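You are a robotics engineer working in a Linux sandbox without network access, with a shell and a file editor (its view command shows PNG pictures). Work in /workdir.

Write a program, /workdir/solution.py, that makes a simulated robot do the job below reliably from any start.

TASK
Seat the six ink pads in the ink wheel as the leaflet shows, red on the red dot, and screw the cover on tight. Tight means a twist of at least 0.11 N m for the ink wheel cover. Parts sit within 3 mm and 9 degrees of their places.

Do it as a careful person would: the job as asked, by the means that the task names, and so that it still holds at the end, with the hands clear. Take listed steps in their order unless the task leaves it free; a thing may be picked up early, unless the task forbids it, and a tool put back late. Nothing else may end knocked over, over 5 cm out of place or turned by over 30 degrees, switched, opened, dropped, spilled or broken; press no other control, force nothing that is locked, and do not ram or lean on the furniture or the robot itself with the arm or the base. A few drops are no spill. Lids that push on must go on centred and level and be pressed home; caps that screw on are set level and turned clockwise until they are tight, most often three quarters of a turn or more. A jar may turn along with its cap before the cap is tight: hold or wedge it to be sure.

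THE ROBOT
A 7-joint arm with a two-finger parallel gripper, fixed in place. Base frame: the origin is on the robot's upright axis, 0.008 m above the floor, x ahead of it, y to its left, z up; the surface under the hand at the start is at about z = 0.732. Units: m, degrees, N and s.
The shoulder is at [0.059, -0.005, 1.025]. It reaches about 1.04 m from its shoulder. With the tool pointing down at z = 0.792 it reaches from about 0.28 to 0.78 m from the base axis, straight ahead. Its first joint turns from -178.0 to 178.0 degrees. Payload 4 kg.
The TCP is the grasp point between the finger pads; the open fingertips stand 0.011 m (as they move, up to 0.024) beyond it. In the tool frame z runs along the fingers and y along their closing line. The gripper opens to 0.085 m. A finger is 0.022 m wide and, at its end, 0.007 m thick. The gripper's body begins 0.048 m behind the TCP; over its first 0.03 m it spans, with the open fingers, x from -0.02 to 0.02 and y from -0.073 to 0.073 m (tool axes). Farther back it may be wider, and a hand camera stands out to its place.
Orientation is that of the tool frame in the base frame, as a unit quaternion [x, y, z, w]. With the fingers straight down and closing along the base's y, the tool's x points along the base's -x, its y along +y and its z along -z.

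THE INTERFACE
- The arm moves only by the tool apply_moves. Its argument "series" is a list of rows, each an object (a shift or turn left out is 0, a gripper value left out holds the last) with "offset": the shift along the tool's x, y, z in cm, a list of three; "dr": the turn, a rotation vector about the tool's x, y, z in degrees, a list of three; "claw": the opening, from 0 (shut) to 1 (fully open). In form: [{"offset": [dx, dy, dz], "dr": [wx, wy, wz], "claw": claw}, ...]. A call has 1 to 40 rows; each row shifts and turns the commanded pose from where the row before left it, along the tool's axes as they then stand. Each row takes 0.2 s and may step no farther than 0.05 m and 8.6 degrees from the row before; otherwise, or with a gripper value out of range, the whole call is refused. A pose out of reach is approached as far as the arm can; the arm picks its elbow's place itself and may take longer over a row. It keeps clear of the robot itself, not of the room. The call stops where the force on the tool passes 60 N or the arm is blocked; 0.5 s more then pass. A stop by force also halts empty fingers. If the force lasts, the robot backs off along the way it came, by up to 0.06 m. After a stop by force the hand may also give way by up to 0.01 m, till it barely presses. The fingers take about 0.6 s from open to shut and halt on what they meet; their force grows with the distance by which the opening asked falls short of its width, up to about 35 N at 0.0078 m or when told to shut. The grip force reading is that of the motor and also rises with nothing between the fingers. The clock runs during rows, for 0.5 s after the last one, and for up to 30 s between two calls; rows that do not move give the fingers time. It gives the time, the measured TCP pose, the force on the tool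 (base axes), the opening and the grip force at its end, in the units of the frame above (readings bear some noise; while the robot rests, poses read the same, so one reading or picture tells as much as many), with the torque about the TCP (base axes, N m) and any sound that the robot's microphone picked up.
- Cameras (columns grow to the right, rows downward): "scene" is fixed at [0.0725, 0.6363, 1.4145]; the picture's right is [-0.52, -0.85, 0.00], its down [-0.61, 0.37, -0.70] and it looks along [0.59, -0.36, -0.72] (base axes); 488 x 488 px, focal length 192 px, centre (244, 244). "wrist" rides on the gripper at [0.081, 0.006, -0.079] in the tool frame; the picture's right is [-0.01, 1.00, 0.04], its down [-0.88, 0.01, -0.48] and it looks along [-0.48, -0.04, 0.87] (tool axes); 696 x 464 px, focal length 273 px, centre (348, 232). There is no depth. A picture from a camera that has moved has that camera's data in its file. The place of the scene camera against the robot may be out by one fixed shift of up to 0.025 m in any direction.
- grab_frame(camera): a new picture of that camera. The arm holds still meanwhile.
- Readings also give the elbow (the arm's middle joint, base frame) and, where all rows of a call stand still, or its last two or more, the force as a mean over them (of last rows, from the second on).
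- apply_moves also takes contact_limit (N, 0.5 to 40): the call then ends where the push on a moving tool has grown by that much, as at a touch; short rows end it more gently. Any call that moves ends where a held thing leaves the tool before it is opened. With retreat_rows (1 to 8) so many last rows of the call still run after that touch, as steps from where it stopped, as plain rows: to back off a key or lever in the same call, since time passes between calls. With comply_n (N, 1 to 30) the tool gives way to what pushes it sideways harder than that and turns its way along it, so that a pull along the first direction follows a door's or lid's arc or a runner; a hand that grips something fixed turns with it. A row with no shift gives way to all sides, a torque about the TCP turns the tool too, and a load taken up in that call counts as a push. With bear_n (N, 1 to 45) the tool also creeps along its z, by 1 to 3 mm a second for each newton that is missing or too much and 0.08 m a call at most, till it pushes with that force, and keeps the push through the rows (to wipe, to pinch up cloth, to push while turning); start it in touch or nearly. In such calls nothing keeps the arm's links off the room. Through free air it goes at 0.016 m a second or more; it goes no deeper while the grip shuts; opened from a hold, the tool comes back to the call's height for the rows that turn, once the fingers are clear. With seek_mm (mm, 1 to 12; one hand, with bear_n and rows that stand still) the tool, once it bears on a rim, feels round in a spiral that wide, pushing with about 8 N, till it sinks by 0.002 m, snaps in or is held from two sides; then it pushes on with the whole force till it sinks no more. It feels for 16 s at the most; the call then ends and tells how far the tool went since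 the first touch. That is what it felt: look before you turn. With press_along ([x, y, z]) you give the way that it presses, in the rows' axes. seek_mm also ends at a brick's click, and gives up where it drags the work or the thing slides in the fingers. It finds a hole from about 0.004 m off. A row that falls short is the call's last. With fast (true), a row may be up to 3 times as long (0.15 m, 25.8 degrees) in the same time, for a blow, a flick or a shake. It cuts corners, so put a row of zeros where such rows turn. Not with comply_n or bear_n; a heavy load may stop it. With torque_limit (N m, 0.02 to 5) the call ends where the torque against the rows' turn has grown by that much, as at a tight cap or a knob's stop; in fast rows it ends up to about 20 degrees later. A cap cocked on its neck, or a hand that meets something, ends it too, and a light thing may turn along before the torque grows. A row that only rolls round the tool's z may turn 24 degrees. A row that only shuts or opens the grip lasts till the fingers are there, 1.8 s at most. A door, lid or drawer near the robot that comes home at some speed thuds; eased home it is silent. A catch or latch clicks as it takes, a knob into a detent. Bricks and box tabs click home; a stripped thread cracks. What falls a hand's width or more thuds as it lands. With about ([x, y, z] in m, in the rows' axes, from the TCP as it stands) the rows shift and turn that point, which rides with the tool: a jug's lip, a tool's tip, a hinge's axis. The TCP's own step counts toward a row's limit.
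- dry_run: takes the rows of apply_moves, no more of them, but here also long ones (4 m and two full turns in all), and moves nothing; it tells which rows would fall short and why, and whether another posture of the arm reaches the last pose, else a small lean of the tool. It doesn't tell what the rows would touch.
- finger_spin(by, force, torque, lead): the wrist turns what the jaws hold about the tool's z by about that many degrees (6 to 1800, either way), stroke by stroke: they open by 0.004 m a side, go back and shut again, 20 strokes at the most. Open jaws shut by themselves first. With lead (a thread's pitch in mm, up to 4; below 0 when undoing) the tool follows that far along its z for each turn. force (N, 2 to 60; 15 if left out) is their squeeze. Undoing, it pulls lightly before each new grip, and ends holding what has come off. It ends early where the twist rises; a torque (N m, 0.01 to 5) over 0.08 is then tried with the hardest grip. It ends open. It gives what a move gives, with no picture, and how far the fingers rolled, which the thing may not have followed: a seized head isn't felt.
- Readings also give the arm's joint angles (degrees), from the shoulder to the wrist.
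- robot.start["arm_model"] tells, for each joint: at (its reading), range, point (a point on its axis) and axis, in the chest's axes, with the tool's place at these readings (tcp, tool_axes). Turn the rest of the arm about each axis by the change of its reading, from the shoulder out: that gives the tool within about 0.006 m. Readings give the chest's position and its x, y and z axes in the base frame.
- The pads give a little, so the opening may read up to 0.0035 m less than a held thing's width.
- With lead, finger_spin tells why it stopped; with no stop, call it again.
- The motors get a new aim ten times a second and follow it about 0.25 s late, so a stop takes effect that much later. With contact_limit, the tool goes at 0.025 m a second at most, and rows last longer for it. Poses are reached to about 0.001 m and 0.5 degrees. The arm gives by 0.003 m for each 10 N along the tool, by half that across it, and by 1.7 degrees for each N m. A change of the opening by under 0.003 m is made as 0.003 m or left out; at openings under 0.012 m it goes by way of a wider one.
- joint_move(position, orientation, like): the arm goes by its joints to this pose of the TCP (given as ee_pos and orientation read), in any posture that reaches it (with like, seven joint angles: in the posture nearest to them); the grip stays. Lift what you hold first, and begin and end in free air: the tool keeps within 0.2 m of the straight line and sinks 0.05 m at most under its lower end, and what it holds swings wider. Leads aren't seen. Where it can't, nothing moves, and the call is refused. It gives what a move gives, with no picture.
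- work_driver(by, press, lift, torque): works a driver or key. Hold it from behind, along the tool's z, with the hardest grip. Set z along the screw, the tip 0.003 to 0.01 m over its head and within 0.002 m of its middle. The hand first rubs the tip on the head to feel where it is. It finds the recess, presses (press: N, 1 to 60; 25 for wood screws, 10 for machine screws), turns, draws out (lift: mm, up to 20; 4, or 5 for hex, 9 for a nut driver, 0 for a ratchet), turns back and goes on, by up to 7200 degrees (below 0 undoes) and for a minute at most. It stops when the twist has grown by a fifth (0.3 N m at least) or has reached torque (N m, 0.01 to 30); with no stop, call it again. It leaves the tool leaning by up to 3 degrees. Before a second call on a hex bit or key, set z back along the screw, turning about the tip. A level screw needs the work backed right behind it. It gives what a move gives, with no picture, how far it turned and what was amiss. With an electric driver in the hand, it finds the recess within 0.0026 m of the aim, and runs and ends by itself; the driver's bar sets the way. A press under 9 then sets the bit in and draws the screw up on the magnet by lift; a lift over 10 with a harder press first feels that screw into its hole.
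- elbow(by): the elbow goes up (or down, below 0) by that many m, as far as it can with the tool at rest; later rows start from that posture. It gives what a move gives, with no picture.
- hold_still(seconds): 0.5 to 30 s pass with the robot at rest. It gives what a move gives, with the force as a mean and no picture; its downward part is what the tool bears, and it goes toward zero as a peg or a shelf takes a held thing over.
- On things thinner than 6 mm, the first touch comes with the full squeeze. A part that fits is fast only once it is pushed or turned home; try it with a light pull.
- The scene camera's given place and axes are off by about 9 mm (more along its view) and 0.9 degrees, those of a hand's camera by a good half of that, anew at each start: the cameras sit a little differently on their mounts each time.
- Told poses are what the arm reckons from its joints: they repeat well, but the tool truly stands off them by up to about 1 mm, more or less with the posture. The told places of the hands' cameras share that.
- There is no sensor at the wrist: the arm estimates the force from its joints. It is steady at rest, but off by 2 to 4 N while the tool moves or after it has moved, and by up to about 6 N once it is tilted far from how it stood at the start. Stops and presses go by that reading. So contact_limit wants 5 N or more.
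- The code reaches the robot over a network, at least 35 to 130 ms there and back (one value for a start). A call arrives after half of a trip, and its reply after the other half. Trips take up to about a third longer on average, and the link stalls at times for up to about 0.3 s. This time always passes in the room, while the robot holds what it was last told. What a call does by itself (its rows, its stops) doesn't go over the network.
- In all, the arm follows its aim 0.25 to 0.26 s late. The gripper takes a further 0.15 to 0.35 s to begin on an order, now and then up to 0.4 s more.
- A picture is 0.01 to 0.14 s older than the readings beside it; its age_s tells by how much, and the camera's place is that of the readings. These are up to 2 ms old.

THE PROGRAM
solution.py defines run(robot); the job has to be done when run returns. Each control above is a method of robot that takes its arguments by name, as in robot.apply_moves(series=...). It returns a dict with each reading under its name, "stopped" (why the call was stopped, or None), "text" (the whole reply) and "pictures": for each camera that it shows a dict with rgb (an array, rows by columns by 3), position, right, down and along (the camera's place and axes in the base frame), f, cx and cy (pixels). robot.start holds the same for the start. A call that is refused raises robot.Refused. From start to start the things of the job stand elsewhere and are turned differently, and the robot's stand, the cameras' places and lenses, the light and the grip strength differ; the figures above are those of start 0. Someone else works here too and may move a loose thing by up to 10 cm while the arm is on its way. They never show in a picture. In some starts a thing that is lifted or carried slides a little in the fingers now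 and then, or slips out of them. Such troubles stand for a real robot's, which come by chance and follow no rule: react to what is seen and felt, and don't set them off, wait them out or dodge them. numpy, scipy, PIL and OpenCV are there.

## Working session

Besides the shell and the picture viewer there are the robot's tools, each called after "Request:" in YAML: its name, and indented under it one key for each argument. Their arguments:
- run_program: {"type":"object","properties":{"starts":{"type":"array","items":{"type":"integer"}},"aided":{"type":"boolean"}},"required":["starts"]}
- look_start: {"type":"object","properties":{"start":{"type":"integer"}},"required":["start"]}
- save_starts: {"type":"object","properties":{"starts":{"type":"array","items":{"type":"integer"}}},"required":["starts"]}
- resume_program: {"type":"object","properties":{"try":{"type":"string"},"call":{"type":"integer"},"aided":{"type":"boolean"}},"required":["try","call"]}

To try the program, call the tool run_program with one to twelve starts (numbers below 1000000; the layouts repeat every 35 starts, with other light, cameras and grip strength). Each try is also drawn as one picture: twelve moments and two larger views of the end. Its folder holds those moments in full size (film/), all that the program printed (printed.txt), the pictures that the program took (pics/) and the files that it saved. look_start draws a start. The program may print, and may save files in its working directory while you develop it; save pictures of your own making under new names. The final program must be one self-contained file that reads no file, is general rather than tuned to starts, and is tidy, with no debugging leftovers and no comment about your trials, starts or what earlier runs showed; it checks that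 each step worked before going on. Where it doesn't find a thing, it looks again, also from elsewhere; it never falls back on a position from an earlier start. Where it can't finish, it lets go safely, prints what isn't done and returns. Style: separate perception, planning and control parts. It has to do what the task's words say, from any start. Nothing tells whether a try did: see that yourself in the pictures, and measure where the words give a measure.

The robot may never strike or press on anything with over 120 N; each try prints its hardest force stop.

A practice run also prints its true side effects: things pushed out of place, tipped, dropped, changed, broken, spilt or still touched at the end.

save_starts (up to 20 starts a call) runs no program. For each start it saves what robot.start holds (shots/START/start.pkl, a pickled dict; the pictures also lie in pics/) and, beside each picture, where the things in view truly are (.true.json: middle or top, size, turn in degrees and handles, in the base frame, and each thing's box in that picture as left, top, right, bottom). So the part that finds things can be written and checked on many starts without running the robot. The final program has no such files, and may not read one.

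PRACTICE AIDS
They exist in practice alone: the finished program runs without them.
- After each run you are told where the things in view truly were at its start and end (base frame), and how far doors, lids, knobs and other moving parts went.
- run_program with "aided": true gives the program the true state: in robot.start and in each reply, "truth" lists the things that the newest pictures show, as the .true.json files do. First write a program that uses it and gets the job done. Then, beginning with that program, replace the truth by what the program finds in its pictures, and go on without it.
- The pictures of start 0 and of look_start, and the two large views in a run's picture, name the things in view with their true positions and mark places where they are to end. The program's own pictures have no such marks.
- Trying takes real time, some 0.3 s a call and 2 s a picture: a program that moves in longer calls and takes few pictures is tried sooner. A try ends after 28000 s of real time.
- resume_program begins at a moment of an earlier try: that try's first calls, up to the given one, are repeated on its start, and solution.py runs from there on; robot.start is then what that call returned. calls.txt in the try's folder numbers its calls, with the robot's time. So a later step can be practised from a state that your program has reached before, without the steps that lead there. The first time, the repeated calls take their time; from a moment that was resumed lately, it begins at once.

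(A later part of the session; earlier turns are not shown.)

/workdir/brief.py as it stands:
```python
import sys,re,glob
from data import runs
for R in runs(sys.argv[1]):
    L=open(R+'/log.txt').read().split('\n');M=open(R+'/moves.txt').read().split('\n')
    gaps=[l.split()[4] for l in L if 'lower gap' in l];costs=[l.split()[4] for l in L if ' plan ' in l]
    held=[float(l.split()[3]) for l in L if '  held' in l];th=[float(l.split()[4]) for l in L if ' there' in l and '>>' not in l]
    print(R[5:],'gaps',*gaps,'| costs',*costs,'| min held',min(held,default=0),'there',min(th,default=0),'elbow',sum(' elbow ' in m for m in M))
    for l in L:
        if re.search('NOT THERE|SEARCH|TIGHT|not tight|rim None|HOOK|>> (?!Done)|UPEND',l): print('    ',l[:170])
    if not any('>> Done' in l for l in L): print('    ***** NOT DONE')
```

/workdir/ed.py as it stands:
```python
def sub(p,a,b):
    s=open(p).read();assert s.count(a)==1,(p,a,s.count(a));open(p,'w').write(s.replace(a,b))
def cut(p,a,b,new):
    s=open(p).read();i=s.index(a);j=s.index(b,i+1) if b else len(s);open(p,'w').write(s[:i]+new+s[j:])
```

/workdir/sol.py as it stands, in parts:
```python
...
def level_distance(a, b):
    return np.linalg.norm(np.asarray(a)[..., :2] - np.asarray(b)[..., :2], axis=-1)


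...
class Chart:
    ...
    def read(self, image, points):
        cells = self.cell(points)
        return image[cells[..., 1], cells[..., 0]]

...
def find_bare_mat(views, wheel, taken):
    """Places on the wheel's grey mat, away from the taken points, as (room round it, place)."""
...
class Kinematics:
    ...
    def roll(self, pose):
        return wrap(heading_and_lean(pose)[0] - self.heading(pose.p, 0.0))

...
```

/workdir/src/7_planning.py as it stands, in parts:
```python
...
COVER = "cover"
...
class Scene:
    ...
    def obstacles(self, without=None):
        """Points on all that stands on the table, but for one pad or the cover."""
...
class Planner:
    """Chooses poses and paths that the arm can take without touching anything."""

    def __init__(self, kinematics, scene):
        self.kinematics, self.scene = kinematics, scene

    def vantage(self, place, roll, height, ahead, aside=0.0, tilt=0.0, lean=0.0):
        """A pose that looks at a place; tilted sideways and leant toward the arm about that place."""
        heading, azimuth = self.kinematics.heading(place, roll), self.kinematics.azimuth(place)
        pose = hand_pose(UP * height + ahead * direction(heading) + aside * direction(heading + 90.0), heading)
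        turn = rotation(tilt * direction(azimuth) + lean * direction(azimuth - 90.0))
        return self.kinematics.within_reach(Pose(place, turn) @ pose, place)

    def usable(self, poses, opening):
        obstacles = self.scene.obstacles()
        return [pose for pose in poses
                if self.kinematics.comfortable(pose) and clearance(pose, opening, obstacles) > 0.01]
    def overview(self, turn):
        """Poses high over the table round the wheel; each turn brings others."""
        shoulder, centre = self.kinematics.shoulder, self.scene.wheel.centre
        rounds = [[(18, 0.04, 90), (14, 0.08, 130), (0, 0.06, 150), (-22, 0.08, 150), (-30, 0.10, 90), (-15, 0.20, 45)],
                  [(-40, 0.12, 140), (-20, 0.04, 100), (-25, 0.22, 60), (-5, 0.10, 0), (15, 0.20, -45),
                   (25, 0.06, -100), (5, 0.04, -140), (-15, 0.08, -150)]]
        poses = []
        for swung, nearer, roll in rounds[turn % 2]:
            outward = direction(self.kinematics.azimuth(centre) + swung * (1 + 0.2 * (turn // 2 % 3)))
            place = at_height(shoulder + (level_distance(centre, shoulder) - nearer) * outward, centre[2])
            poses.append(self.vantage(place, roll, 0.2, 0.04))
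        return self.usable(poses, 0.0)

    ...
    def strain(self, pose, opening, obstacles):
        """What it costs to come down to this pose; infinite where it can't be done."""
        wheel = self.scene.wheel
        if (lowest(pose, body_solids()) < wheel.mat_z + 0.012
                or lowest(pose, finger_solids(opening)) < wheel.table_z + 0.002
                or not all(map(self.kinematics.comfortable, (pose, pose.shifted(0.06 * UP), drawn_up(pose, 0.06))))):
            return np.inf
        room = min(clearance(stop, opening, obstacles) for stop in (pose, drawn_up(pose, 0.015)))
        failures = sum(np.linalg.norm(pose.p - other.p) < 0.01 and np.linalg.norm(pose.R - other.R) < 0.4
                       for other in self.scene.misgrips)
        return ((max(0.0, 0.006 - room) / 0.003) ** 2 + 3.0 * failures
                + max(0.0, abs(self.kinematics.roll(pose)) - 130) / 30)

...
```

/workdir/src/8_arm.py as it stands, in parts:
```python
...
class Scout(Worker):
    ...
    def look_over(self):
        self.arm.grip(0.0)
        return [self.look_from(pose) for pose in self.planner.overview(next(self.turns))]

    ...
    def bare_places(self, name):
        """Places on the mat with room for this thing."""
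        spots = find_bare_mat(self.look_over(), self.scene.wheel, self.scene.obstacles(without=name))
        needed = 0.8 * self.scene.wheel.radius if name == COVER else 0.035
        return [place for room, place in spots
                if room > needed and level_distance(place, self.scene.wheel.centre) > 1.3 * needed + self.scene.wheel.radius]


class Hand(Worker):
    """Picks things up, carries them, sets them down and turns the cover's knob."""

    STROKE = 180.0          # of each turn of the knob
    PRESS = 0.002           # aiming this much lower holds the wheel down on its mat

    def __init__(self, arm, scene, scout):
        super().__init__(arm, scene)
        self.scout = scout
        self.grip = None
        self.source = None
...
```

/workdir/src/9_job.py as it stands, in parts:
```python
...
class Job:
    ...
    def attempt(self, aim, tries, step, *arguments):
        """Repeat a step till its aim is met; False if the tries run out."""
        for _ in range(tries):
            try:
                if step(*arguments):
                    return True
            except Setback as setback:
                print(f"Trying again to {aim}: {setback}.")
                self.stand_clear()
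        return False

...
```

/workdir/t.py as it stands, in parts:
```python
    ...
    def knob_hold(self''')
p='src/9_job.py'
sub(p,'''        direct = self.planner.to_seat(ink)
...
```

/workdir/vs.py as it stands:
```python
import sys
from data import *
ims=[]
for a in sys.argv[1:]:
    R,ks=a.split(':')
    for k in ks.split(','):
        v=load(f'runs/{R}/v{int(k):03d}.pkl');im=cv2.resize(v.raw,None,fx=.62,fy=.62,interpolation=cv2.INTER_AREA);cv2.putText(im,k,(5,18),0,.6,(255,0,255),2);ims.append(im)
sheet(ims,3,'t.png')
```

```bash
cd /workdir && cp sol.py versions/v023.py; python brief.py '023*' | cut -c1-200 | grep -v "| costs"; for r in 43 3 9 14 20 25; do echo -n "$r tumbled locates: "; grep "locate" runs/023_start$r/log.txt | grep -c "true tilt \(9.\|8.\|1[0-9][0-9]\)"; done
awk 'length>120{print FILENAME": "FNR": "length}' src/*.py
python - <<'EOF'
import ast,re,collections
s=open('sol.py').read();t=ast.parse(s)
names=collections.Counter(re.findall(r'[A-Za-z_]\w*',re.sub(r'"""[\s\S]*?"""|#.*','',s)))
defs=set()
for n in ast.walk(t):
    if isinstance(n,(ast.FunctionDef,ast.ClassDef)): defs.add(n.name)
    if isinstance(n,ast.Name) and isinstance(n.ctx,ast.Store): defs.add(n.id)
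    if isinstance(n,ast.Attribute) and isinstance(n.ctx,ast.Store): defs.add(n.attr)
    if isinstance(n,ast.alias): defs.add(n.asname or n.name)
print([d for d in defs if names[d]<2])
for f in ast.walk(t):
    if isinstance(f,ast.FunctionDef):
        loads={n.id for n in ast.walk(f) if isinstance(n,ast.Name) and isinstance(n.ctx,ast.Load)}
        st={n.id for n in ast.walk(f) if isinstance(n,ast.Name) and isinstance(n.ctx,ast.Store)}|{a.arg for a in f.args.args}
        u=st-loads-{'_','self'}
        if u: print(f.name,u)
EOF
```

```text
     165 v56 SEARCH orange
     100 v38 >> Trying again to seat the red pad: stopped in row 6: the held thing left the tool; the commanded pose is now the measured one.
43 tumbled locates: 3
3 tumbled locates: 3
9 tumbled locates: 4
14 tumbled locates: 5
20 tumbled locates: 2
25 tumbled locates: 4
src/7_planning.py: 217: 121
src/8_arm.py: 343: 125
['__matmul__']
```

```bash
cd /workdir && python - <<'EOF'
from ed import *
cut('src/7_planning.py','''        rounds = [[(18, 0.04, 90)''','''        poses = []
        for swung''','')
sub('src/7_planning.py','in rounds[turn % 2]:','in self.TOURS[turn % 2]:')
sub('src/7_planning.py','''    """Chooses poses and paths that the arm can take without touching anything."""

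''','''    """Chooses poses and paths that the arm can take without touching anything."""

    # Stops over the table: how far swung from the wheel, how much nearer than it, and the wrist's roll.
    TOURS = [[(18, 0.04, 90), (14, 0.08, 130), (0, 0.06, 150), (-22, 0.08, 150), (-30, 0.10, 90), (-15, 0.20, 45)],
             [(-40, 0.12, 140), (-20, 0.04, 100), (-25, 0.22, 60), (-5, 0.10, 0), (15, 0.20, -45),
              (25, 0.06, -100), (5, 0.04, -140), (-15, 0.08, -150)]]

''')
cut('src/8_arm.py','''        spots = find_bare_mat(self.look_over()''','''

class Hand(''','''        wheel = self.scene.wheel
        spots = find_bare_mat(self.look_over(), wheel, self.scene.obstacles(without=name))
        needed = 0.8 * wheel.radius if name == COVER else 0.035
        return [place for room, place in spots
                if room > needed and level_distance(place, wheel.centre) > 1.3 * needed + wheel.radius]
''')
sub('src/9_job.py','''            except Setback as setback:
''','''            except (Setback, ValueError, cv2.error) as setback:     # the last two: a fit had nothing to go on
''')
EOF
awk 'length>120{print FILENAME": "FNR": "length}' src/*.py; ./build.sh dev/rec.py dev/trace.py && python -c "import solution"
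```

```text
src/7_planning.py: 219: 121
```

Request:
run_program:
  starts: [38,70,71,72,73,74,75,76,77,78,79,80]

```text
start 38: the program ran to its end; ended at 626 s after 306 calls; force stops 0; side effects: none; picture: runs/024_start38/film.png
truly, at the start (base frame, m): ink wheel base middle [0.594, 0.22, 0.764], turned -83.0 degrees; petal ink pad middle [0.602, -0.029, 0.751], turned -26.0 degrees; petal ink pad middle [0.65, 0.003, 0.751], turned 43.0 degrees; petal ink pad middle [0.524, -0.019, 0.751], turned -86.0 degrees; petal ink pad middle [0.696, -0.093, 0.751], turned -77.0 degrees; petal ink pad middle [0.449, 0.12, 0.744], turned -133.0 degrees; petal ink pad middle [0.599, 0.045, 0.751], turned 101.0 degrees; ink wheel cover middle [0.607, 0.412, 0.765], turned -156.0 degrees; project board middle [0.61, 0.213, 0.737], turned -92.0 degrees
truly, at the end (base frame, m): ink wheel base middle [0.594, 0.22, 0.764], turned -84.0 degrees; petal ink pad middle [0.646, 0.227, 0.764], turned -84.0 degrees; petal ink pad middle [0.625, 0.177, 0.764], turned -144.0 degrees; petal ink pad middle [0.572, 0.172, 0.764], turned 157.0 degrees; petal ink pad middle [0.541, 0.215, 0.764], turned 96.0 degrees; petal ink pad middle [0.562, 0.263, 0.764], turned 36.0 degrees; petal ink pad middle [0.615, 0.27, 0.764], turned -24.0 degrees; ink wheel cover middle [0.594, 0.22, 0.779], turned 18.0 degrees; project board middle [0.61, 0.213, 0.737], turned -92.0 degrees; ink wheel leaflet middle [0.887, 0.204, 0.877], turned -86.0 degrees; letter k block middle [0.573, -0.119, 0.756], turned -98.0 degrees; letter o block middle [0.516, -0.118, 0.756], turned -87.0 degrees; letter e block middle [0.631, -0.12, 0.756], turned -89.0 degrees; heart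 block middle [0.572, -0.172, 0.756], turned -94.0 degrees; letter t block middle [0.514, -0.171, 0.756], turned -82.0 degrees; letter y block middle [0.63, -0.173, 0.756], turned -85.0 degrees
Done: clockwise from the red dot sit red, orange, yellow, purple, blue, green, and the cover is tight.

start 70: the program ran to its end; ended at 583 s after 290 calls; force stops 0; side effects: none; picture: runs/024_start70/film.png
truly, at the start (base frame, m): ink wheel base middle [0.625, 0.204, 0.761], turned -95.0 degrees; petal ink pad middle [0.701, 0.07, 0.749], turned -165.0 degrees; petal ink pad middle [0.757, -0.052, 0.742], turned -68.0 degrees; petal ink pad middle [0.507, 0.257, 0.749], turned -43.0 degrees; petal ink pad middle [0.448, 0.086, 0.742], turned -82.0 degrees; petal ink pad middle [0.587, 0.047, 0.749], turned -55.0 degrees; petal ink pad middle [0.6, -0.01, 0.749], turned 82.0 degrees; ink wheel cover middle [0.621, 0.403, 0.763], turned 91.0 degrees; project board middle [0.619, 0.239, 0.735], turned -95.0 degrees
truly, at the end (base frame, m): ink wheel base middle [0.625, 0.204, 0.761], turned -95.0 degrees; petal ink pad middle [0.676, 0.199, 0.761], turned -94.0 degrees; petal ink pad middle [0.647, 0.157, 0.761], turned -155.0 degrees; petal ink pad middle [0.596, 0.162, 0.761], turned 144.0 degrees; petal ink pad middle [0.575, 0.209, 0.761], turned 85.0 degrees; petal ink pad middle [0.604, 0.251, 0.761], turned 25.0 degrees; petal ink pad middle [0.655, 0.246, 0.761], turned -35.0 degrees; ink wheel cover middle [0.625, 0.204, 0.776], turned -176.0 degrees; project board middle [0.619, 0.239, 0.735], turned -95.0 degrees; ink wheel leaflet middle [0.899, 0.213, 0.874], turned -91.0 degrees; letter k block middle [0.555, -0.088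, 0.754], turned -102.0 degrees; letter e block middle [0.612, -0.094, 0.754], turned -93.0 degrees; letter o block middle [0.498, -0.083, 0.754], turned -91.0 degrees; thumb nut middle [0.668, -0.137, 0.744], turned 85.0 degrees; heart block middle [0.55, -0.141, 0.754], turned -98.0 degrees; letter y block middle [0.607, -0.146, 0.754], turned -89.0 degrees
Done: clockwise from the red dot sit red, orange, yellow, blue, green, purple, and the cover is tight.

start 71: the program ran to its end; ended at 601 s after 293 calls; force stops 0; side effects: none; picture: runs/024_start71/film.png
truly, at the start (base frame, m): ink wheel base middle [0.645, 0.222, 0.769], turned -109.0 degrees; petal ink pad middle [0.637, 0.046, 0.757], turned 49.0 degrees; petal ink pad middle [0.624, -0.02, 0.757], turned -75.0 degrees; petal ink pad middle [0.503, 0.077, 0.754], turned -128.0 degrees; petal ink pad middle [0.476, 0.248, 0.751], turned -40.0 degrees; petal ink pad middle [0.805, -0.081, 0.751], turned 100.0 degrees; petal ink pad middle [0.674, -0.04, 0.757], turned -67.0 degrees; ink wheel cover middle [0.679, 0.412, 0.771], turned 87.0 degrees; letter o block middle [0.542, -0.113, 0.763], turned -89.0 degrees; letter t block middle [0.54, -0.165, 0.763], turned -84.0 degrees; letter k block middle [0.599, -0.115, 0.763], turned -100.0 degrees; heart block middle [0.597, -0.168, 0.763], turned -96.0 degrees; letter e block middle [0.656, -0.118, 0.763], turned -91.0 degrees; letter y block middle [0.654, -0.17, 0.763], turned -87.0 degrees; thumb nut middle [0.714, -0.159, 0.753], turned 87.0 degrees; project board middle [0.648, 0.214, 0.744], turned -93.0 degrees
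truly, at the end (base frame, m): ink wheel base middle [0.645, 0.222, 0.769], turned -109.0 degrees; petal ink pad middle [0.693, 0.206, 0.769], turned -109.0 degrees; petal ink pad middle [0.655, 0.173, 0.769], turned -169.0 degrees; petal ink pad middle [0.607, 0.189, 0.769], turned 131.0 degrees; petal ink pad middle [0.597, 0.238, 0.769], turned 71.0 degrees; petal ink pad middle [0.636, 0.272, 0.769], turned 11.0 degrees; petal ink pad middle [0.684, 0.255, 0.769], turned -49.0 degrees; ink wheel cover middle [0.645, 0.222, 0.784], turned 100.0 degrees; project board middle [0.648, 0.214, 0.744], turned -93.0 degrees; ink wheel leaflet middle [0.9, 0.189, 0.872], turned -92.0 degrees; letter k block middle [0.599, -0.115, 0.763], turned -100.0 degrees; letter o block middle [0.542, -0.113, 0.763], turned -89.0 degrees; letter e block middle [0.656, -0.118, 0.763], turned -91.0 degrees; heart block middle [0.597, -0.168, 0.763], turned -96.0 degrees; letter t block middle [0.54, -0.165, 0.763], turned -84.0 degrees; letter y block middle [0.654, -0.17, 0.763], turned -87.0 degrees
Trying again to seat the purple pad: stopped in row 4: the held thing left the tool; the commanded pose is now the measured one.
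Done: clockwise from the red dot sit red, orange, yellow, blue, green, purple, and the cover is tight.

start 72: the program ran to its end; ended at 547 s after 270 calls; force stops 0; side effects: none; picture: runs/024_start72/film.png
truly, at the start (base frame, m): ink wheel base middle [0.658, 0.098, 0.766], turned -90.0 degrees; petal ink pad middle [0.619, -0.188, 0.752], turned -175.0 degrees; petal ink pad middle [0.804, -0.224, 0.748], turned 166.0 degrees; petal ink pad middle [0.471, 0.108, 0.748], turned -78.0 degrees; petal ink pad middle [0.424, -0.067, 0.748], turned 103.0 degrees; petal ink pad middle [0.668, -0.146, 0.755], turned 3.0 degrees; petal ink pad middle [0.602, -0.031, 0.755], turned 153.0 degrees; ink wheel cover middle [0.685, 0.332, 0.767], turned 131.0 degrees; project board middle [0.656, 0.097, 0.742], turned -97.0 degrees
truly, at the end (base frame, m): ink wheel base middle [0.658, 0.098, 0.766], turned -90.0 degrees; petal ink pad middle [0.704, 0.098, 0.766], turned -89.0 degrees; petal ink pad middle [0.682, 0.058, 0.766], turned -150.0 degrees; petal ink pad middle [0.636, 0.058, 0.766], turned 151.0 degrees; petal ink pad middle [0.612, 0.098, 0.766], turned 90.0 degrees; petal ink pad middle [0.635, 0.138, 0.766], turned 30.0 degrees; petal ink pad middle [0.681, 0.137, 0.766], turned -29.0 degrees; ink wheel cover middle [0.658, 0.098, 0.779], turned -129.0 degrees; project board middle [0.656, 0.097, 0.742], turned -97.0 degrees; ink wheel leaflet middle [0.919, 0.104, 0.867], turned -102.0 degrees; letter k block middle [0.584, -0.232, 0.761], turned -104.0 degrees; letter e block middle [0.64, -0.238, 0.761], turned -95.0 degrees; letter o block middle [0.528, -0.225, 0.761], turned -93.0 degrees; thumb nut middle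 [0.694, -0.282, 0.751], turned 83.0 degrees; heart block middle [0.578, -0.283, 0.761], turned -100.0 degrees; letter y block middle [0.634, -0.29, 0.761], turned -91.0 degrees
Done: clockwise from the red dot sit red, orange, yellow, blue, purple, green, and the cover is tight.

start 73: the program ran to its end; ended at 574 s after 284 calls; force stops 0; side effects: none; picture: runs/024_start73/film.png
truly, at the start (base frame, m): ink wheel base middle [0.594, 0.22, 0.764], turned -83.0 degrees; petal ink pad middle [0.602, -0.029, 0.751], turned -26.0 degrees; petal ink pad middle [0.65, 0.003, 0.751], turned 43.0 degrees; petal ink pad middle [0.524, -0.019, 0.751], turned -86.0 degrees; petal ink pad middle [0.696, -0.093, 0.751], turned -77.0 degrees; petal ink pad middle [0.449, 0.12, 0.744], turned -133.0 degrees; petal ink pad middle [0.599, 0.046, 0.751], turned 101.0 degrees; ink wheel cover middle [0.607, 0.412, 0.765], turned -156.0 degrees; letter o block middle [0.516, -0.118, 0.756], turned -87.0 degrees; project board middle [0.61, 0.213, 0.737], turned -92.0 degrees; letter k block middle [0.573, -0.119, 0.756], turned -98.0 degrees; letter t block middle [0.515, -0.171, 0.756], turned -82.0 degrees; letter e block middle [0.631, -0.12, 0.756], turned -89.0 degrees; heart block middle [0.572, -0.172, 0.756], turned -94.0 degrees
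truly, at the end (base frame, m): ink wheel base middle [0.594, 0.22, 0.764], turned -84.0 degrees; petal ink pad middle [0.647, 0.226, 0.764], turned -83.0 degrees; petal ink pad middle [0.626, 0.178, 0.764], turned -143.0 degrees; petal ink pad middle [0.572, 0.171, 0.764], turned 156.0 degrees; petal ink pad middle [0.541, 0.215, 0.764], turned 96.0 degrees; petal ink pad middle [0.563, 0.263, 0.764], turned 36.0 degrees; petal ink pad middle [0.615, 0.269, 0.764], turned -23.0 degrees; ink wheel cover middle [0.594, 0.22, 0.779], turned 48.0 degrees; project board middle [0.61, 0.213, 0.737], turned -92.0 degrees; ink wheel leaflet middle [0.887, 0.204, 0.877], turned -86.0 degrees; letter k block middle [0.573, -0.119, 0.756], turned -98.0 degrees; letter o block middle [0.516, -0.118, 0.756], turned -87.0 degrees; letter e block middle [0.631, -0.12, 0.756], turned -89.0 degrees; heart block middle [0.572, -0.172, 0.756], turned -94.0 degrees; letter t block middle [0.515, -0.171, 0.756], turned -82.0 degrees; letter y block middle [0.63, -0.173, 0.756], turned -85.0 degrees
Done: clockwise from the red dot sit red, orange, yellow, purple, blue, green, and the cover is tight.

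start 74: the program ran to its end; ended at 556 s after 292 calls; force stops 0; side effects: none; picture: runs/024_start74/film.png
truly, at the start (base frame, m): ink wheel base middle [0.622, 0.266, 0.769], turned -96.0 degrees; petal ink pad middle [0.734, 0.021, 0.758], turned -132.0 degrees; petal ink pad middle [0.615, 0.001, 0.758], turned 16.0 degrees; petal ink pad middle [0.436, 0.205, 0.751], turned -27.0 degrees; petal ink pad middle [0.624, 0.065, 0.758], turned 93.0 degrees; petal ink pad middle [0.571, 0.001, 0.758], turned -42.0 degrees; petal ink pad middle [0.684, -0.024, 0.754], turned 36.0 degrees; ink wheel cover middle [0.646, 0.45, 0.771], turned -8.0 degrees; project board middle [0.626, 0.254, 0.745], turned -88.0 degrees; ink wheel leaflet middle [0.905, 0.205, 0.881], turned -88.0 degrees; letter o block middle [0.552, -0.097, 0.764], turned -83.0 degrees; letter k block middle [0.609, -0.094, 0.764], turned -94.0 degrees
truly, at the end (base frame, m): ink wheel base middle [0.622, 0.266, 0.769], turned -96.0 degrees; petal ink pad middle [0.67, 0.261, 0.769], turned -96.0 degrees; petal ink pad middle [0.642, 0.223, 0.769], turned -156.0 degrees; petal ink pad middle [0.594, 0.227, 0.769], turned 143.0 degrees; petal ink pad middle [0.575, 0.272, 0.769], turned 84.0 degrees; petal ink pad middle [0.603, 0.31, 0.769], turned 24.0 degrees; petal ink pad middle [0.65, 0.305, 0.769], turned -35.0 degrees; ink wheel cover middle [0.622, 0.266, 0.783], turned 144.0 degrees; project board middle [0.627, 0.254, 0.745], turned -88.0 degrees; ink wheel leaflet middle [0.905, 0.205, 0.881], turned -88.0 degrees; letter k block middle [0.609, -0.094, 0.764], turned -94.0 degrees; letter o block middle [0.552, -0.097, 0.764], turned -83.0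 degrees; letter e block middle [0.666, -0.092, 0.764], turned -85.0 degrees; heart block middle [0.611, -0.146, 0.764], turned -90.0 degrees; letter t block middle [0.554, -0.149, 0.764], turned -78.0 degrees; letter y block middle [0.668, -0.144, 0.764], turned -81.0 degrees
Done: clockwise from the red dot sit red, orange, yellow, purple, blue, green, and the cover is tight.

start 75: the program ran to its end; ended at 578 s after 286 calls; force stops 0; side effects: none; picture: runs/024_start75/film.png
truly, at the start (base frame, m): ink wheel base middle [0.69, 0.174, 0.771], turned -74.0 degrees; petal ink pad middle [0.675, -0.044, 0.759], turned 157.0 degrees; petal ink pad middle [0.695, 0.028, 0.759], turned -36.0 degrees; petal ink pad middle [0.513, 0.22, 0.753], turned -107.0 degrees; petal ink pad middle [0.51, -0.015, 0.753], turned -45.0 degrees; petal ink pad middle [0.757, -0.002, 0.759], turned 63.0 degrees; petal ink pad middle [0.696, -0.08, 0.759], turned 33.0 degrees; ink wheel cover middle [0.648, 0.426, 0.772], turned 97.0 degrees; letter o block middle [0.597, -0.128, 0.765], turned -83.0 degrees; letter t block middle [0.6, -0.181, 0.765], turned -78.0 degrees; letter k block middle [0.655, -0.126, 0.765], turned -94.0 degrees; heart block middle [0.658, -0.179, 0.765], turned -90.0 degrees; letter e block middle [0.713, -0.123, 0.765], turned -85.0 degrees; letter y block middle [0.716, -0.176, 0.765], turned -81.0 degrees; type holder middle [0.656, -0.358, 0.767], turned -87.0 degrees
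truly, at the end (base frame, m): ink wheel base middle [0.69, 0.174, 0.771], turned -74.0 degrees; petal ink pad middle [0.735, 0.187, 0.771], turned -74.0 degrees; petal ink pad middle [0.724, 0.141, 0.771], turned -134.0 degrees; petal ink pad middle [0.679, 0.128, 0.771], turned 166.0 degrees; petal ink pad middle [0.644, 0.161, 0.771], turned 106.0 degrees; petal ink pad middle [0.656, 0.207, 0.771], turned 46.0 degrees; petal ink pad middle [0.702, 0.22, 0.771], turned -13.0 degrees; ink wheel cover middle [0.69, 0.174, 0.784], turned 91.0 degrees; project board middle [0.673, 0.193, 0.746], turned -86.0 degrees; ink wheel leaflet middle [0.958, 0.163, 0.87], turned -83.0 degrees; letter k block middle [0.655, -0.126, 0.765], turned -94.0 degrees; letter e block middle [0.713, -0.123, 0.765], turned -85.0 degrees; letter o block middle [0.597, -0.128, 0.765], turned -83.0 degrees; heart block middle [0.658, -0.179, 0.765], turned -90.0 degrees; letter y block middle [0.716, -0.176, 0.765], turned -81.0 degrees; letter t block middle [0.6, -0.181, 0.765], turned -78.0 degrees
Done: clockwise from the red dot sit red, orange, yellow, blue, purple, green, and the cover is tight.

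start 76: the program ran to its end; ended at 1881 s after 1051 calls; force stops 0; side effects: none; picture: runs/024_start76/film.png
truly, at the start (base frame, m): ink wheel base middle [0.618, 0.304, 0.769], turned -70.0 degrees; petal ink pad middle [0.618, 0.094, 0.757], turned 31.0 degrees; petal ink pad middle [0.72, 0.155, 0.757], turned 131.0 degrees; petal ink pad middle [0.426, 0.248, 0.75], turned 10.0 degrees; petal ink pad middle [0.492, 0.058, 0.755], turned 63.0 degrees; petal ink pad middle [0.737, 0.02, 0.757], turned -120.0 degrees; petal ink pad middle [0.608, 0.052, 0.757], turned 7.0 degrees; ink wheel cover middle [0.62, 0.494, 0.77], turned 104.0 degrees; letter o block middle [0.542, 0.0, 0.763], turned -79.0 degrees; letter t block middle [0.549, -0.054, 0.763], turned -74.0 degrees; letter k block middle [0.602, 0.007, 0.763], turned -90.0 degrees; heart block middle [0.608, -0.048, 0.763], turned -86.0 degrees; letter e block middle [0.661, 0.014, 0.763], turned -81.0 degrees; letter y block middle [0.667, -0.041, 0.763], turned -77.0 degrees; thumb nut middle [0.728, -0.019, 0.754], turned 97.0 degrees; type holder middle [0.619, -0.231, 0.765], turned -83.0 degrees
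truly, at the end (base frame, m): ink wheel base middle [0.618, 0.304, 0.769], turned -70.0 degrees; petal ink pad middle [0.662, 0.32, 0.769], turned -70.0 degrees; petal ink pad middle [0.655, 0.274, 0.769], turned -131.0 degrees; petal ink pad middle [0.426, 0.248, 0.75], turned 10.0 degrees; petal ink pad middle [0.492, 0.058, 0.755], turned 63.0 degrees; petal ink pad middle [0.737, 0.02, 0.757], turned -120.0 degrees; petal ink pad middle [0.608, 0.052, 0.757], turned 7.0 degrees; ink wheel cover middle [0.62, 0.494, 0.77], turned 104.0 degrees; project board middle [0.6, 0.33, 0.744], turned -83.0 degrees; ink wheel leaflet middle [0.872, 0.362, 0.874], turned -84.0 degrees; letter k block middle [0.602, 0.007, 0.763], turned -90.0 degrees; letter e block middle [0.661, 0.014, 0.763], turned -81.0 degrees; letter o block middle [0.542, 0.0, 0.763], turned -79.0 degrees; heart block middle [0.608, -0.048, 0.763], turned -86.0 degrees; letter y block middle [0.667, -0.041, 0.763], turned -77.0 degrees; letter t block middle [0.549, -0.054, 0.763], turned -74.0 degrees
Trying again to seat the yellow pad: the yellow pad could not be made out.
Trying again to seat the yellow pad: the yellow pad could not be made out.
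Trying again to seat the yellow pad: the yellow pad could not be made out.
Trying again to seat the yellow pad: the yellow pad could not be made out.
Trying again to seat the yellow pad: the yellow pad could not be made out.
Trying again to seat the yellow pad: the yellow pad could not be made out.
Trying again to seat the yellow pad: the yellow pad could not be made out.
Trying again to seat the yellow pad: the yellow pad could not be made out.
Trying again to seat the yellow pad: the yellow pad could not be made out.
Trying again to seat the yellow pad: the yellow pad could not be made out.
Trying again to seat the yellow pad: the yellow pad could not be made out.
Trying again to seat the yellow pad: the yellow pad could not be made out.
Trying again to seat the yellow pad: the yellow pad could not be made out.
Trying again to seat the yellow pad: the yellow pad could not be made out.
Trying again to seat the yellow pad: the yellow pad could not be made out.
Trying again to seat the yellow pad: the yellow pad could not be made out.
Trying again to seat the yellow pad: the yellow pad could not be made out.
Trying again to seat the yellow pad: the yellow pad could not be made out.
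Trying again to seat the yellow pad: the yellow pad could not be made out.
Trying again to seat the yellow pad: the yellow pad could not be made out.
Trying again to seat the yellow pad: the yellow pad could not be made out.
Trying again to seat the yellow pad: the yellow pad could not be made out.
Trying again to seat the yellow pad: the yellow pad could not be made out.
Trying again to seat the yellow pad: the yellow pad could not be made out.
Trying again to seat the yellow pad: the yellow pad could not be made out.
Stopped: could not fill the wheel. Not done: seating the yellow pad, seating the blue pad, seating the green pad, seating the purple pad, screwing the cover on tight.

start 77: the program ran to its end; ended at 626 s after 295 calls; force stops 0; side effects: none; picture: runs/024_start77/film.png
truly, at the start (base frame, m): ink wheel base middle [0.689, -0.037, 0.774], turned -83.0 degrees; petal ink pad middle [0.743, -0.193, 0.762], turned -34.0 degrees; petal ink pad middle [0.683, -0.231, 0.762], turned 144.0 degrees; petal ink pad middle [0.563, -0.221, 0.762], turned 126.0 degrees; petal ink pad middle [0.501, -0.044, 0.755], turned -51.0 degrees; petal ink pad middle [0.699, -0.273, 0.762], turned -120.0 degrees; petal ink pad middle [0.649, -0.177, 0.762], turned -19.0 degrees; ink wheel cover middle [0.676, 0.185, 0.775], turned -122.0 degrees; letter o block middle [0.594, -0.35, 0.767], turned -82.0 degrees; letter t block middle [0.598, -0.404, 0.767], turned -77.0 degrees
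truly, at the end (base frame, m): ink wheel base middle [0.689, -0.037, 0.774], turned -83.0 degrees; petal ink pad middle [0.74, -0.03, 0.774], turned -83.0 degrees; petal ink pad middle [0.72, -0.078, 0.774], turned -143.0 degrees; petal ink pad middle [0.67, -0.084, 0.774], turned 157.0 degrees; petal ink pad middle [0.638, -0.043, 0.774], turned 98.0 degrees; petal ink pad middle [0.658, 0.003, 0.774], turned 38.0 degrees; petal ink pad middle [0.709, 0.011, 0.774], turned -23.0 degrees; ink wheel cover middle [0.689, -0.037, 0.789], turned 100.0 degrees; project board middle [0.665, -0.013, 0.748], turned -87.0 degrees; ink wheel leaflet middle [0.957, -0.04, 0.879], turned -91.0 degrees; letter e block middle [0.713, -0.341, 0.767], turned -84.0 degrees; letter k block middle [0.653, -0.345, 0.767], turned -93.0 degrees; letter o block middle [0.594, -0.35, 0.767], turned -82.0 degrees; thumb nut middle [0.778, -0.376, 0.757], turned 94.0 degrees; letter y block middle [0.717, -0.395, 0.767], turned -80.0 degrees; heart block middle [0.657, -0.4, 0.767], turned -89.0 degrees
Done: clockwise from the red dot sit red, orange, yellow, blue, green, purple, and the cover is tight.

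start 78: the program ran to its end; ended at 605 s after 291 calls; force stops 0; side effects: none; picture: runs/024_start78/film.png
truly, at the start (base frame, m): ink wheel base middle [0.678, 0.222, 0.771], turned -93.0 degrees; petal ink pad middle [0.802, 0.092, 0.752], turned 164.0 degrees; petal ink pad middle [0.721, -0.115, 0.759], turned 118.0 degrees; petal ink pad middle [0.499, 0.036, 0.754], turned -143.0 degrees; petal ink pad middle [0.654, 0.025, 0.759], turned 126.0 degrees; petal ink pad middle [0.751, -0.037, 0.759], turned -148.0 degrees; petal ink pad middle [0.589, -0.033, 0.759], turned 139.0 degrees; ink wheel cover middle [0.746, 0.397, 0.772], turned -94.0 degrees; letter o block middle [0.536, -0.127, 0.764], turned -89.0 degrees; letter t block middle [0.532, -0.181, 0.764], turned -84.0 degrees; letter k block middle [0.594, -0.131, 0.764], turned -100.0 degrees; heart block middle [0.591, -0.184, 0.764], turned -96.0 degrees; letter e block middle [0.652, -0.134, 0.764], turned -91.0 degrees; letter y block middle [0.649, -0.188, 0.764], turned -87.0 degrees; thumb nut middle [0.711, -0.177, 0.754], turned 87.0 degrees; type holder middle [0.57, -0.363, 0.766], turned -93.0 degrees
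truly, at the end (base frame, m): ink wheel base middle [0.678, 0.222, 0.771], turned -94.0 degrees; petal ink pad middle [0.726, 0.219, 0.771], turned -93.0 degrees; petal ink pad middle [0.7, 0.177, 0.771], turned -154.0 degrees; petal ink pad middle [0.65, 0.181, 0.771], turned 145.0 degrees; petal ink pad middle [0.628, 0.224, 0.771], turned 86.0 degrees; petal ink pad middle [0.656, 0.267, 0.771], turned 26.0 degrees; petal ink pad middle [0.705, 0.263, 0.771], turned -34.0 degrees; ink wheel cover middle [0.678, 0.222, 0.785], turned 155.0 degrees; project board middle [0.665, 0.206, 0.745], turned -97.0 degrees; ink wheel leaflet middle [0.951, 0.147, 0.872], turned -95.0 degrees; letter e block middle [0.652, -0.134, 0.764], turned -91.0 degrees; letter k block middle [0.594, -0.131, 0.764], turned -100.0 degrees; letter o block middle [0.536, -0.127, 0.764], turned -89.0 degrees; letter y block middle [0.649, -0.188, 0.764], turned -87.0 degrees; heart block middle [0.591, -0.184, 0.764], turned -96.0 degrees
Trying again to seat the blue pad: the blue pad is not where it was.
Done: clockwise from the red dot sit red, orange, yellow, purple, green, blue, and the cover is tight.

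start 79: the program ran to its end; ended at 566 s after 285 calls; force stops 0; side effects: none; picture: runs/024_start79/film.png
truly, at the start (base frame, m): ink wheel base middle [0.575, 0.31, 0.768], turned -107.0 degrees; petal ink pad middle [0.688, -0.019, 0.755], turned -82.0 degrees; petal ink pad middle [0.718, 0.158, 0.752], turned -132.0 degrees; petal ink pad middle [0.496, 0.021, 0.752], turned 68.0 degrees; petal ink pad middle [0.561, 0.188, 0.755], turned -50.0 degrees; petal ink pad middle [0.724, 0.277, 0.751], turned 25.0 degrees; petal ink pad middle [0.456, 0.207, 0.755], turned -89.0 degrees; ink wheel cover middle [0.584, 0.568, 0.769], turned 65.0 degrees; project board middle [0.588, 0.332, 0.741], turned -93.0 degrees; letter o block middle [0.491, -0.024, 0.76], turned -86.0 degrees; letter k block middle [0.549, -0.025, 0.76], turned -97.0 degrees; letter t block middle [0.491, -0.077, 0.76], turned -81.0 degrees; letter e block middle [0.606, -0.025, 0.76], turned -88.0 degrees; heart block middle [0.549, -0.077, 0.76], turned -93.0 degrees
truly, at the end (base frame, m): ink wheel base middle [0.575, 0.31, 0.768], turned -108.0 degrees; petal ink pad middle [0.625, 0.294, 0.768], turned -108.0 degrees; petal ink pad middle [0.586, 0.258, 0.768], turned -168.0 degrees; petal ink pad middle [0.536, 0.275, 0.768], turned 132.0 degrees; petal ink pad middle [0.525, 0.326, 0.768], turned 72.0 degrees; petal ink pad middle [0.563, 0.361, 0.768], turned 12.0 degrees; petal ink pad middle [0.613, 0.345, 0.768], turned -47.0 degrees; ink wheel cover middle [0.575, 0.31, 0.783], turned -160.0 degrees; project board middle [0.589, 0.332, 0.741], turned -93.0 degrees; ink wheel leaflet middle [0.875, 0.245, 0.876], turned -95.0 degrees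; letter k block middle [0.549, -0.025, 0.76], turned -97.0 degrees; letter o block middle [0.491, -0.024, 0.76], turned -86.0 degrees; letter e block middle [0.606, -0.025, 0.76], turned -88.0 degrees; heart block middle [0.549, -0.077, 0.76], turned -93.0 degrees; letter t block middle [0.491, -0.077, 0.76], turned -81.0 degrees; letter y block middle [0.606, -0.077, 0.76], turned -84.0 degrees
Done: clockwise from the red dot sit red, orange, yellow, green, purple, blue, and the cover is tight.

start 80: the program ran to its end; ended at 539 s after 269 calls; force stops 0; side effects: none; picture: runs/024_start80/film.png
truly, at the start (base frame, m): ink wheel base middle [0.616, 0.317, 0.767], turned -81.0 degrees; petal ink pad middle [0.717, 0.268, 0.755], turned -173.0 degrees; petal ink pad middle [0.672, 0.064, 0.755], turned -26.0 degrees; petal ink pad middle [0.683, 0.004, 0.755], turned -13.0 degrees; petal ink pad middle [0.595, 0.143, 0.755], turned -138.0 degrees; petal ink pad middle [0.416, 0.174, 0.748], turned 155.0 degrees; petal ink pad middle [0.482, 0.145, 0.755], turned -136.0 degrees; ink wheel cover middle [0.628, 0.554, 0.768], turned 129.0 degrees; project board middle [0.605, 0.324, 0.741], turned -92.0 degrees; letter o block middle [0.496, -0.001, 0.76], turned -88.0 degrees
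truly, at the end (base frame, m): ink wheel base middle [0.616, 0.317, 0.767], turned -81.0 degrees; petal ink pad middle [0.665, 0.324, 0.767], turned -81.0 degrees; petal ink pad middle [0.648, 0.278, 0.767], turned -141.0 degrees; petal ink pad middle [0.599, 0.271, 0.767], turned 159.0 degrees; petal ink pad middle [0.568, 0.309, 0.767], turned 99.0 degrees; petal ink pad middle [0.585, 0.355, 0.767], turned 38.0 degrees; petal ink pad middle [0.634, 0.363, 0.767], turned -20.0 degrees; ink wheel cover middle [0.616, 0.317, 0.781], turned 119.0 degrees; project board middle [0.605, 0.324, 0.741], turned -92.0 degrees; ink wheel leaflet middle [0.877, 0.284, 0.871], turned -95.0 degrees; letter k block middle [0.556, -0.003, 0.76], turned -99.0 degrees; letter e block middle [0.616, -0.005, 0.76], turned -90.0 degrees; letter o block middle [0.496, -0.001, 0.76], turned -88.0 degrees; heart block middle [0.554, -0.058, 0.76], turned -95.0 degrees; thumb nut middle [0.678, -0.047, 0.751], turned 88.0 degrees; letter y block middle [0.614, -0.06, 0.76], turned -86.0 degrees
Done: clockwise from the red dot sit red, orange, yellow, purple, blue, green, and the cover is tight.
```

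```bash
cd /workdir; grep -v "cal \| rim \|  held" runs/024_start76/log.txt | cut -c1-140 | sed -n '1,2p;15,24p'; python brief.py '024*' | grep -v "yellow" | cut -c1-170 | grep -v "TIGHT"; k=$(grep -m1 "NOT THERE yellow" runs/024_start76/log.txt | awk '{print substr($2,2)}'); python vs.py 024_start76:$((k-2)),$((k-1)),$k,$((k+1)),$((k+2)),$((k+3))
```

```text
27 v11 wheel [617.2 303.9 758.7] 20.0 0.953
40 v17 stock ('red', 'orange', 'yellow', 'blue', 'green', 'purple') [-13, 7, 36, 123, -138, -104]
93 v34  NOT THERE yellow 0.00 [-0. -0. -0.  0. -0. -0.]
101 v37  NOT THERE yellow 0.00 [ 0.  0. -0. -0. -0. -0.]
108 v40  NOT THERE yellow 0.00 [-0. -0. -0.  0.  0.  0.]
115 v43  NOT THERE yellow 0.00 [ 0.  0. -0. -0. -0.  0.]
122 v46  NOT THERE yellow 0.00 [-0.  0. -0. -0.  0. -0.]
122 v46 >> Trying again to seat the yellow pad: the yellow pad could not be made out.
130 v49  NOT THERE yellow 0.00 [ 0.  0. -0. -0. -0. -0.]
137 v52  NOT THERE yellow 0.00 [-0. -0. -0.  0. -0. -0.]
144 v55  NOT THERE yellow 0.00 [ 0.  0. -0. -0. -0. -0.]
151 v58  NOT THERE yellow 0.00 [-0. -0. -0.  0. -0. -0.]
024_start38 gaps 1.1 0.7 0.3 1.2 1.5 0.3 1.7 | costs 0.0 0.0 0.0 0.5 0.0 0.0 0.0 | min held 0.66 there 0.57 elbow 3
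     255 v79 not tight [0.03, 0.07, 0.13, 0.13, 0.09, 0.1]
024_start70 gaps 0.3 1.0 0.5 0.0 0.0 0.4 0.6 | costs 0.0 0.5 0.0 0.2 0.0 0.1 0.2 | min held 0.71 there 0.61 elbow 4
     247 v75 not tight [0.04, 0.05, 0.01, 0.03, -0.05, -0.04]
024_start71 gaps 0.2 0.7 1.4 0.4 3.1 -0.1 1.0 | costs 0.0 0.0 0.2 0.0 0.5 0.0 0.0 0.5 | min held 0.73 there 0.63 elbow 1
     172 v57 >> Trying again to seat the purple pad: stopped in row 4: the held thing left the tool; the commanded pose is now the measured one.
024_start72 gaps 0.7 0.2 -0.1 0.1 1.6 0.5 -0.0 | costs 0.0 2.8 0.2 0.0 0.0 0.2 0.2 | min held 0.74 there 0.68 elbow 1
024_start73 gaps 0.8 0.4 0.6 1.2 0.7 -0.2 1.5 | costs 0.0 0.0 0.0 0.4 0.0 0.0 0.0 | min held 0.73 there 0.6 elbow 1
     244 v72 not tight [0.05, -0.19, -0.09, -0.15, -0.29, -0.33]
024_start74 gaps 0.2 2.5 1.2 -0.1 0.4 0.2 -0.5 | costs 0.0 1.8 0.0 0.0 0.0 0.0 0.5 | min held 0.67 there 0.65 elbow 0
     235 v72 not tight [0.1, 0.17, 0.29, 0.28, 0.26, 0.11]
024_start75 gaps 0.6 -0.2 1.1 1.9 0.2 -0.0 0.2 | costs 1.7 0.0 0.0 0.1 0.0 0.1 0.2 | min held 0.72 there 0.73 elbow 0
024_start76 gaps -0.2 0.4 | costs 0.0 0.0 | min held 0.76 there 0.67 elbow 12
    ***** NOT DONE
024_start77 gaps -0.1 -0.1 0.1 1.0 0.6 0.7 1.0 | costs 0.2 0.2 0.0 0.0 0.0 0.0 0.0 | min held 0.68 there 0.65 elbow 0
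024_start78 gaps 1.9 0.2 1.2 0.1 -0.1 0.0 0.7 | costs 1.5 0.0 0.2 0.0 0.0 0.0 0.0 1.0 | min held 0.74 there 0.66 elbow 0
     166 v56  NOT THERE blue 0.05 [ 1.9  0.5 -0.  -0.   0.   0.4]
     166 v56 >> Trying again to seat the blue pad: the blue pad is not where it was.
024_start79 gaps 0.1 1.3 0.8 0.0 0.1 0.4 0.4 | costs 0.5 0.5 0.0 0.5 3.0 0.0 0.8 | min held 0.7 there 0.59 elbow 2
     257 v72 not tight [0.16, 0.0, 0.01, 0.05, 0.2, 0.14]
024_start80 gaps 0.4 0.4 0.1 -0.0 0.9 0.1 0.2 | costs 0.5 0.0 0.0 0.0 0.0 0.0 1.0 | min held 0.71 there 0.6 elbow 0
```

View /workdir/t.png

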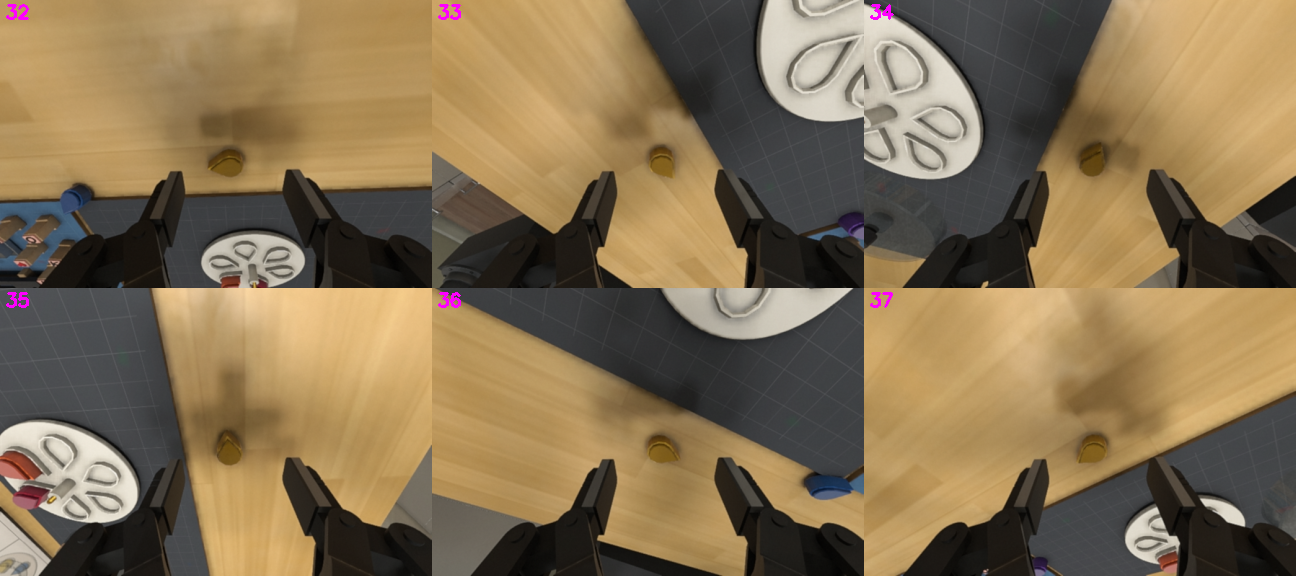

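```bash
cd /workdir && cat data.py; cat loc_eval.py locset.py | head -70
```

```text
import glob,pickle,os
from sol import *
np.set_printoptions(precision=3,suppress=True,linewidth=200)
_START=pickle.load(open(sorted(glob.glob('shots/*/start.pkl'))[0],'rb'))
def posture(r): return Posture(Pose(r['ee_pos'],Rotation.from_quat(r['orientation']).as_matrix()),r['width'],Kinematics(dict(r,arm_model=_START['arm_model'])).axes(r['joint angles']))
def load(f,err=Calibration()):
    d=pickle.load(open(f,'rb'));p=dict(d['pic']);p['rgb']=cv2.imdecode(p['rgb'],1);r=d['reading']
    v=View(p,posture(r),err) if d['cam']=='wrist' else View(p)
    v.truth=d['truth'];v.tag=d['tag'];v.stack=d['stack'];v.file=f;v.call=d['call']
    return v
def run_views(R,sl=slice(None)):
    err,c,yaw,s=pickle.load(open(R+'/cal.pkl','rb'))
    return [load(f,Calibration(*err)) for f in sorted(glob.glob(R+'/v*.pkl'))[sl]],Wheel(c,yaw,s)
def runs(pat): return sorted(glob.glob('runs/'+pat),key=lambda r:(r.split('_')[0],int(r.split('start')[1])))
def things(V,name=None):
    T=[]
    for v in V:
        for t in v.truth or []:
            if (name is None or t['name']==name) and not any(t['name']==u['name'] and level_distance(t['centre'],u['centre'])<.01 for u in T): T.append(t)
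    return T
def sheet(ims,cols,out):
    ims=[np.uint8(np.clip(i,0,255)) for i in ims]
    H=max(i.shape[0] for i in ims);W=max(i.shape[1] for i in ims)
    ims=[cv2.copyMakeBorder(i,0,H-i.shape[0],0,W-i.shape[1],0) for i in ims]
    while len(ims)%cols: ims.append(ims[0]*0)
    cv2.imwrite(out,np.vstack([np.hstack(ims[i:i+cols]) for i in range(0,len(ims),cols)])[...,::-1])
from locset import *
import sys,sol
from multiprocessing import Pool
class A: kinematics=None
def work(pat):
    out=[];f0=face_tint
    for R,k,V,sc in groups(pat):
        if V[0].tag=='cover' or not V[0].truth: continue
        w=sc.wheel;place=np.mean([v.tool.p for v in V],0);T=things(V,'petal ink pad')
        z=w.mat_z+.009*w.scale
        P=find_pads(V,[Chart(at_height(place,z+r),.15,.002) for r in (0,.014,.028)],w,sc.stands);N=name_pads(P,sc.tints)
        if V[0].tag not in N: out.append((R[5:],k,V[0].tag,True,None))
        for ink,f in N.items():
            m=f.pose.apply(w.scale*np.array((-.0055,0,.01)));t=min(T,key=lambda t:level_distance(t['centre'],m))
            face = f.pose.apply(w.scale * Chart(PAD_HEIGHT * UP, 0.005, 0.001).points)
            sp=np.median([np.ptp(np.percentile(darkness(v.sample(v.project(face))), (5, 95))) for v in best_views(V,f.pose.p+.01*UP)] or [0])
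            out.append((R[5:],k,ink,ink==V[0].tag,np.array([1000*np.linalg.norm(t['centre']-m),f.support,abs(wrap(f.pose.yaw-t['yaw']-90)),abs(f.pose.tilt-t['tilt']),sp])))
    return out
if __name__=='__main__':
    cv2.setNumThreads(1)
    O=sum(Pool(2).map(work,[R[5:] for R in runs(sys.argv[1])],1),[])
    for o in O:
        e=o[4]
        if e is None or (o[3] and (e[0]>2.2 or e[1]<.66 or e[2]>5 or e[3]>7 or e[4]>.15)) or (not o[3] and (e[0]>10 or (e[0]>3 and e[1]>.82))): print(*o)
    E=np.array([o[4] for o in O if o[3] and o[4] is not None]);print(len(E),np.percentile(E,[1,50,99],axis=0).T)
from data import *
import re
def groups(pat,key='locate'):
    for R in runs(pat):
        try: order,tints=pickle.load(open(R+'/stock.pkl','rb'))
        except Exception: continue
        M=[l.split() for l in open(R+'/moves.txt') if ' PIC ' in l]
        ov=[int(m[2]) for m in M if len(m)>3 and ('take_stock' in m[3] or 'sight_wheel' in m[3])]
        V,w=run_views(R,slice(ov[0],ov[-1]+1));st=find_stands(V,w);del V
        ks=[int(m[2]) for m in M if len(m)>3 and 'look_closely<'+key in m[3]]
        for k in ks[::3]:
            V,_=run_views(R,slice(k,k+3))
            yield R,k,V,Scene(wheel=w,stands=st,order=order,tints=tints)
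```

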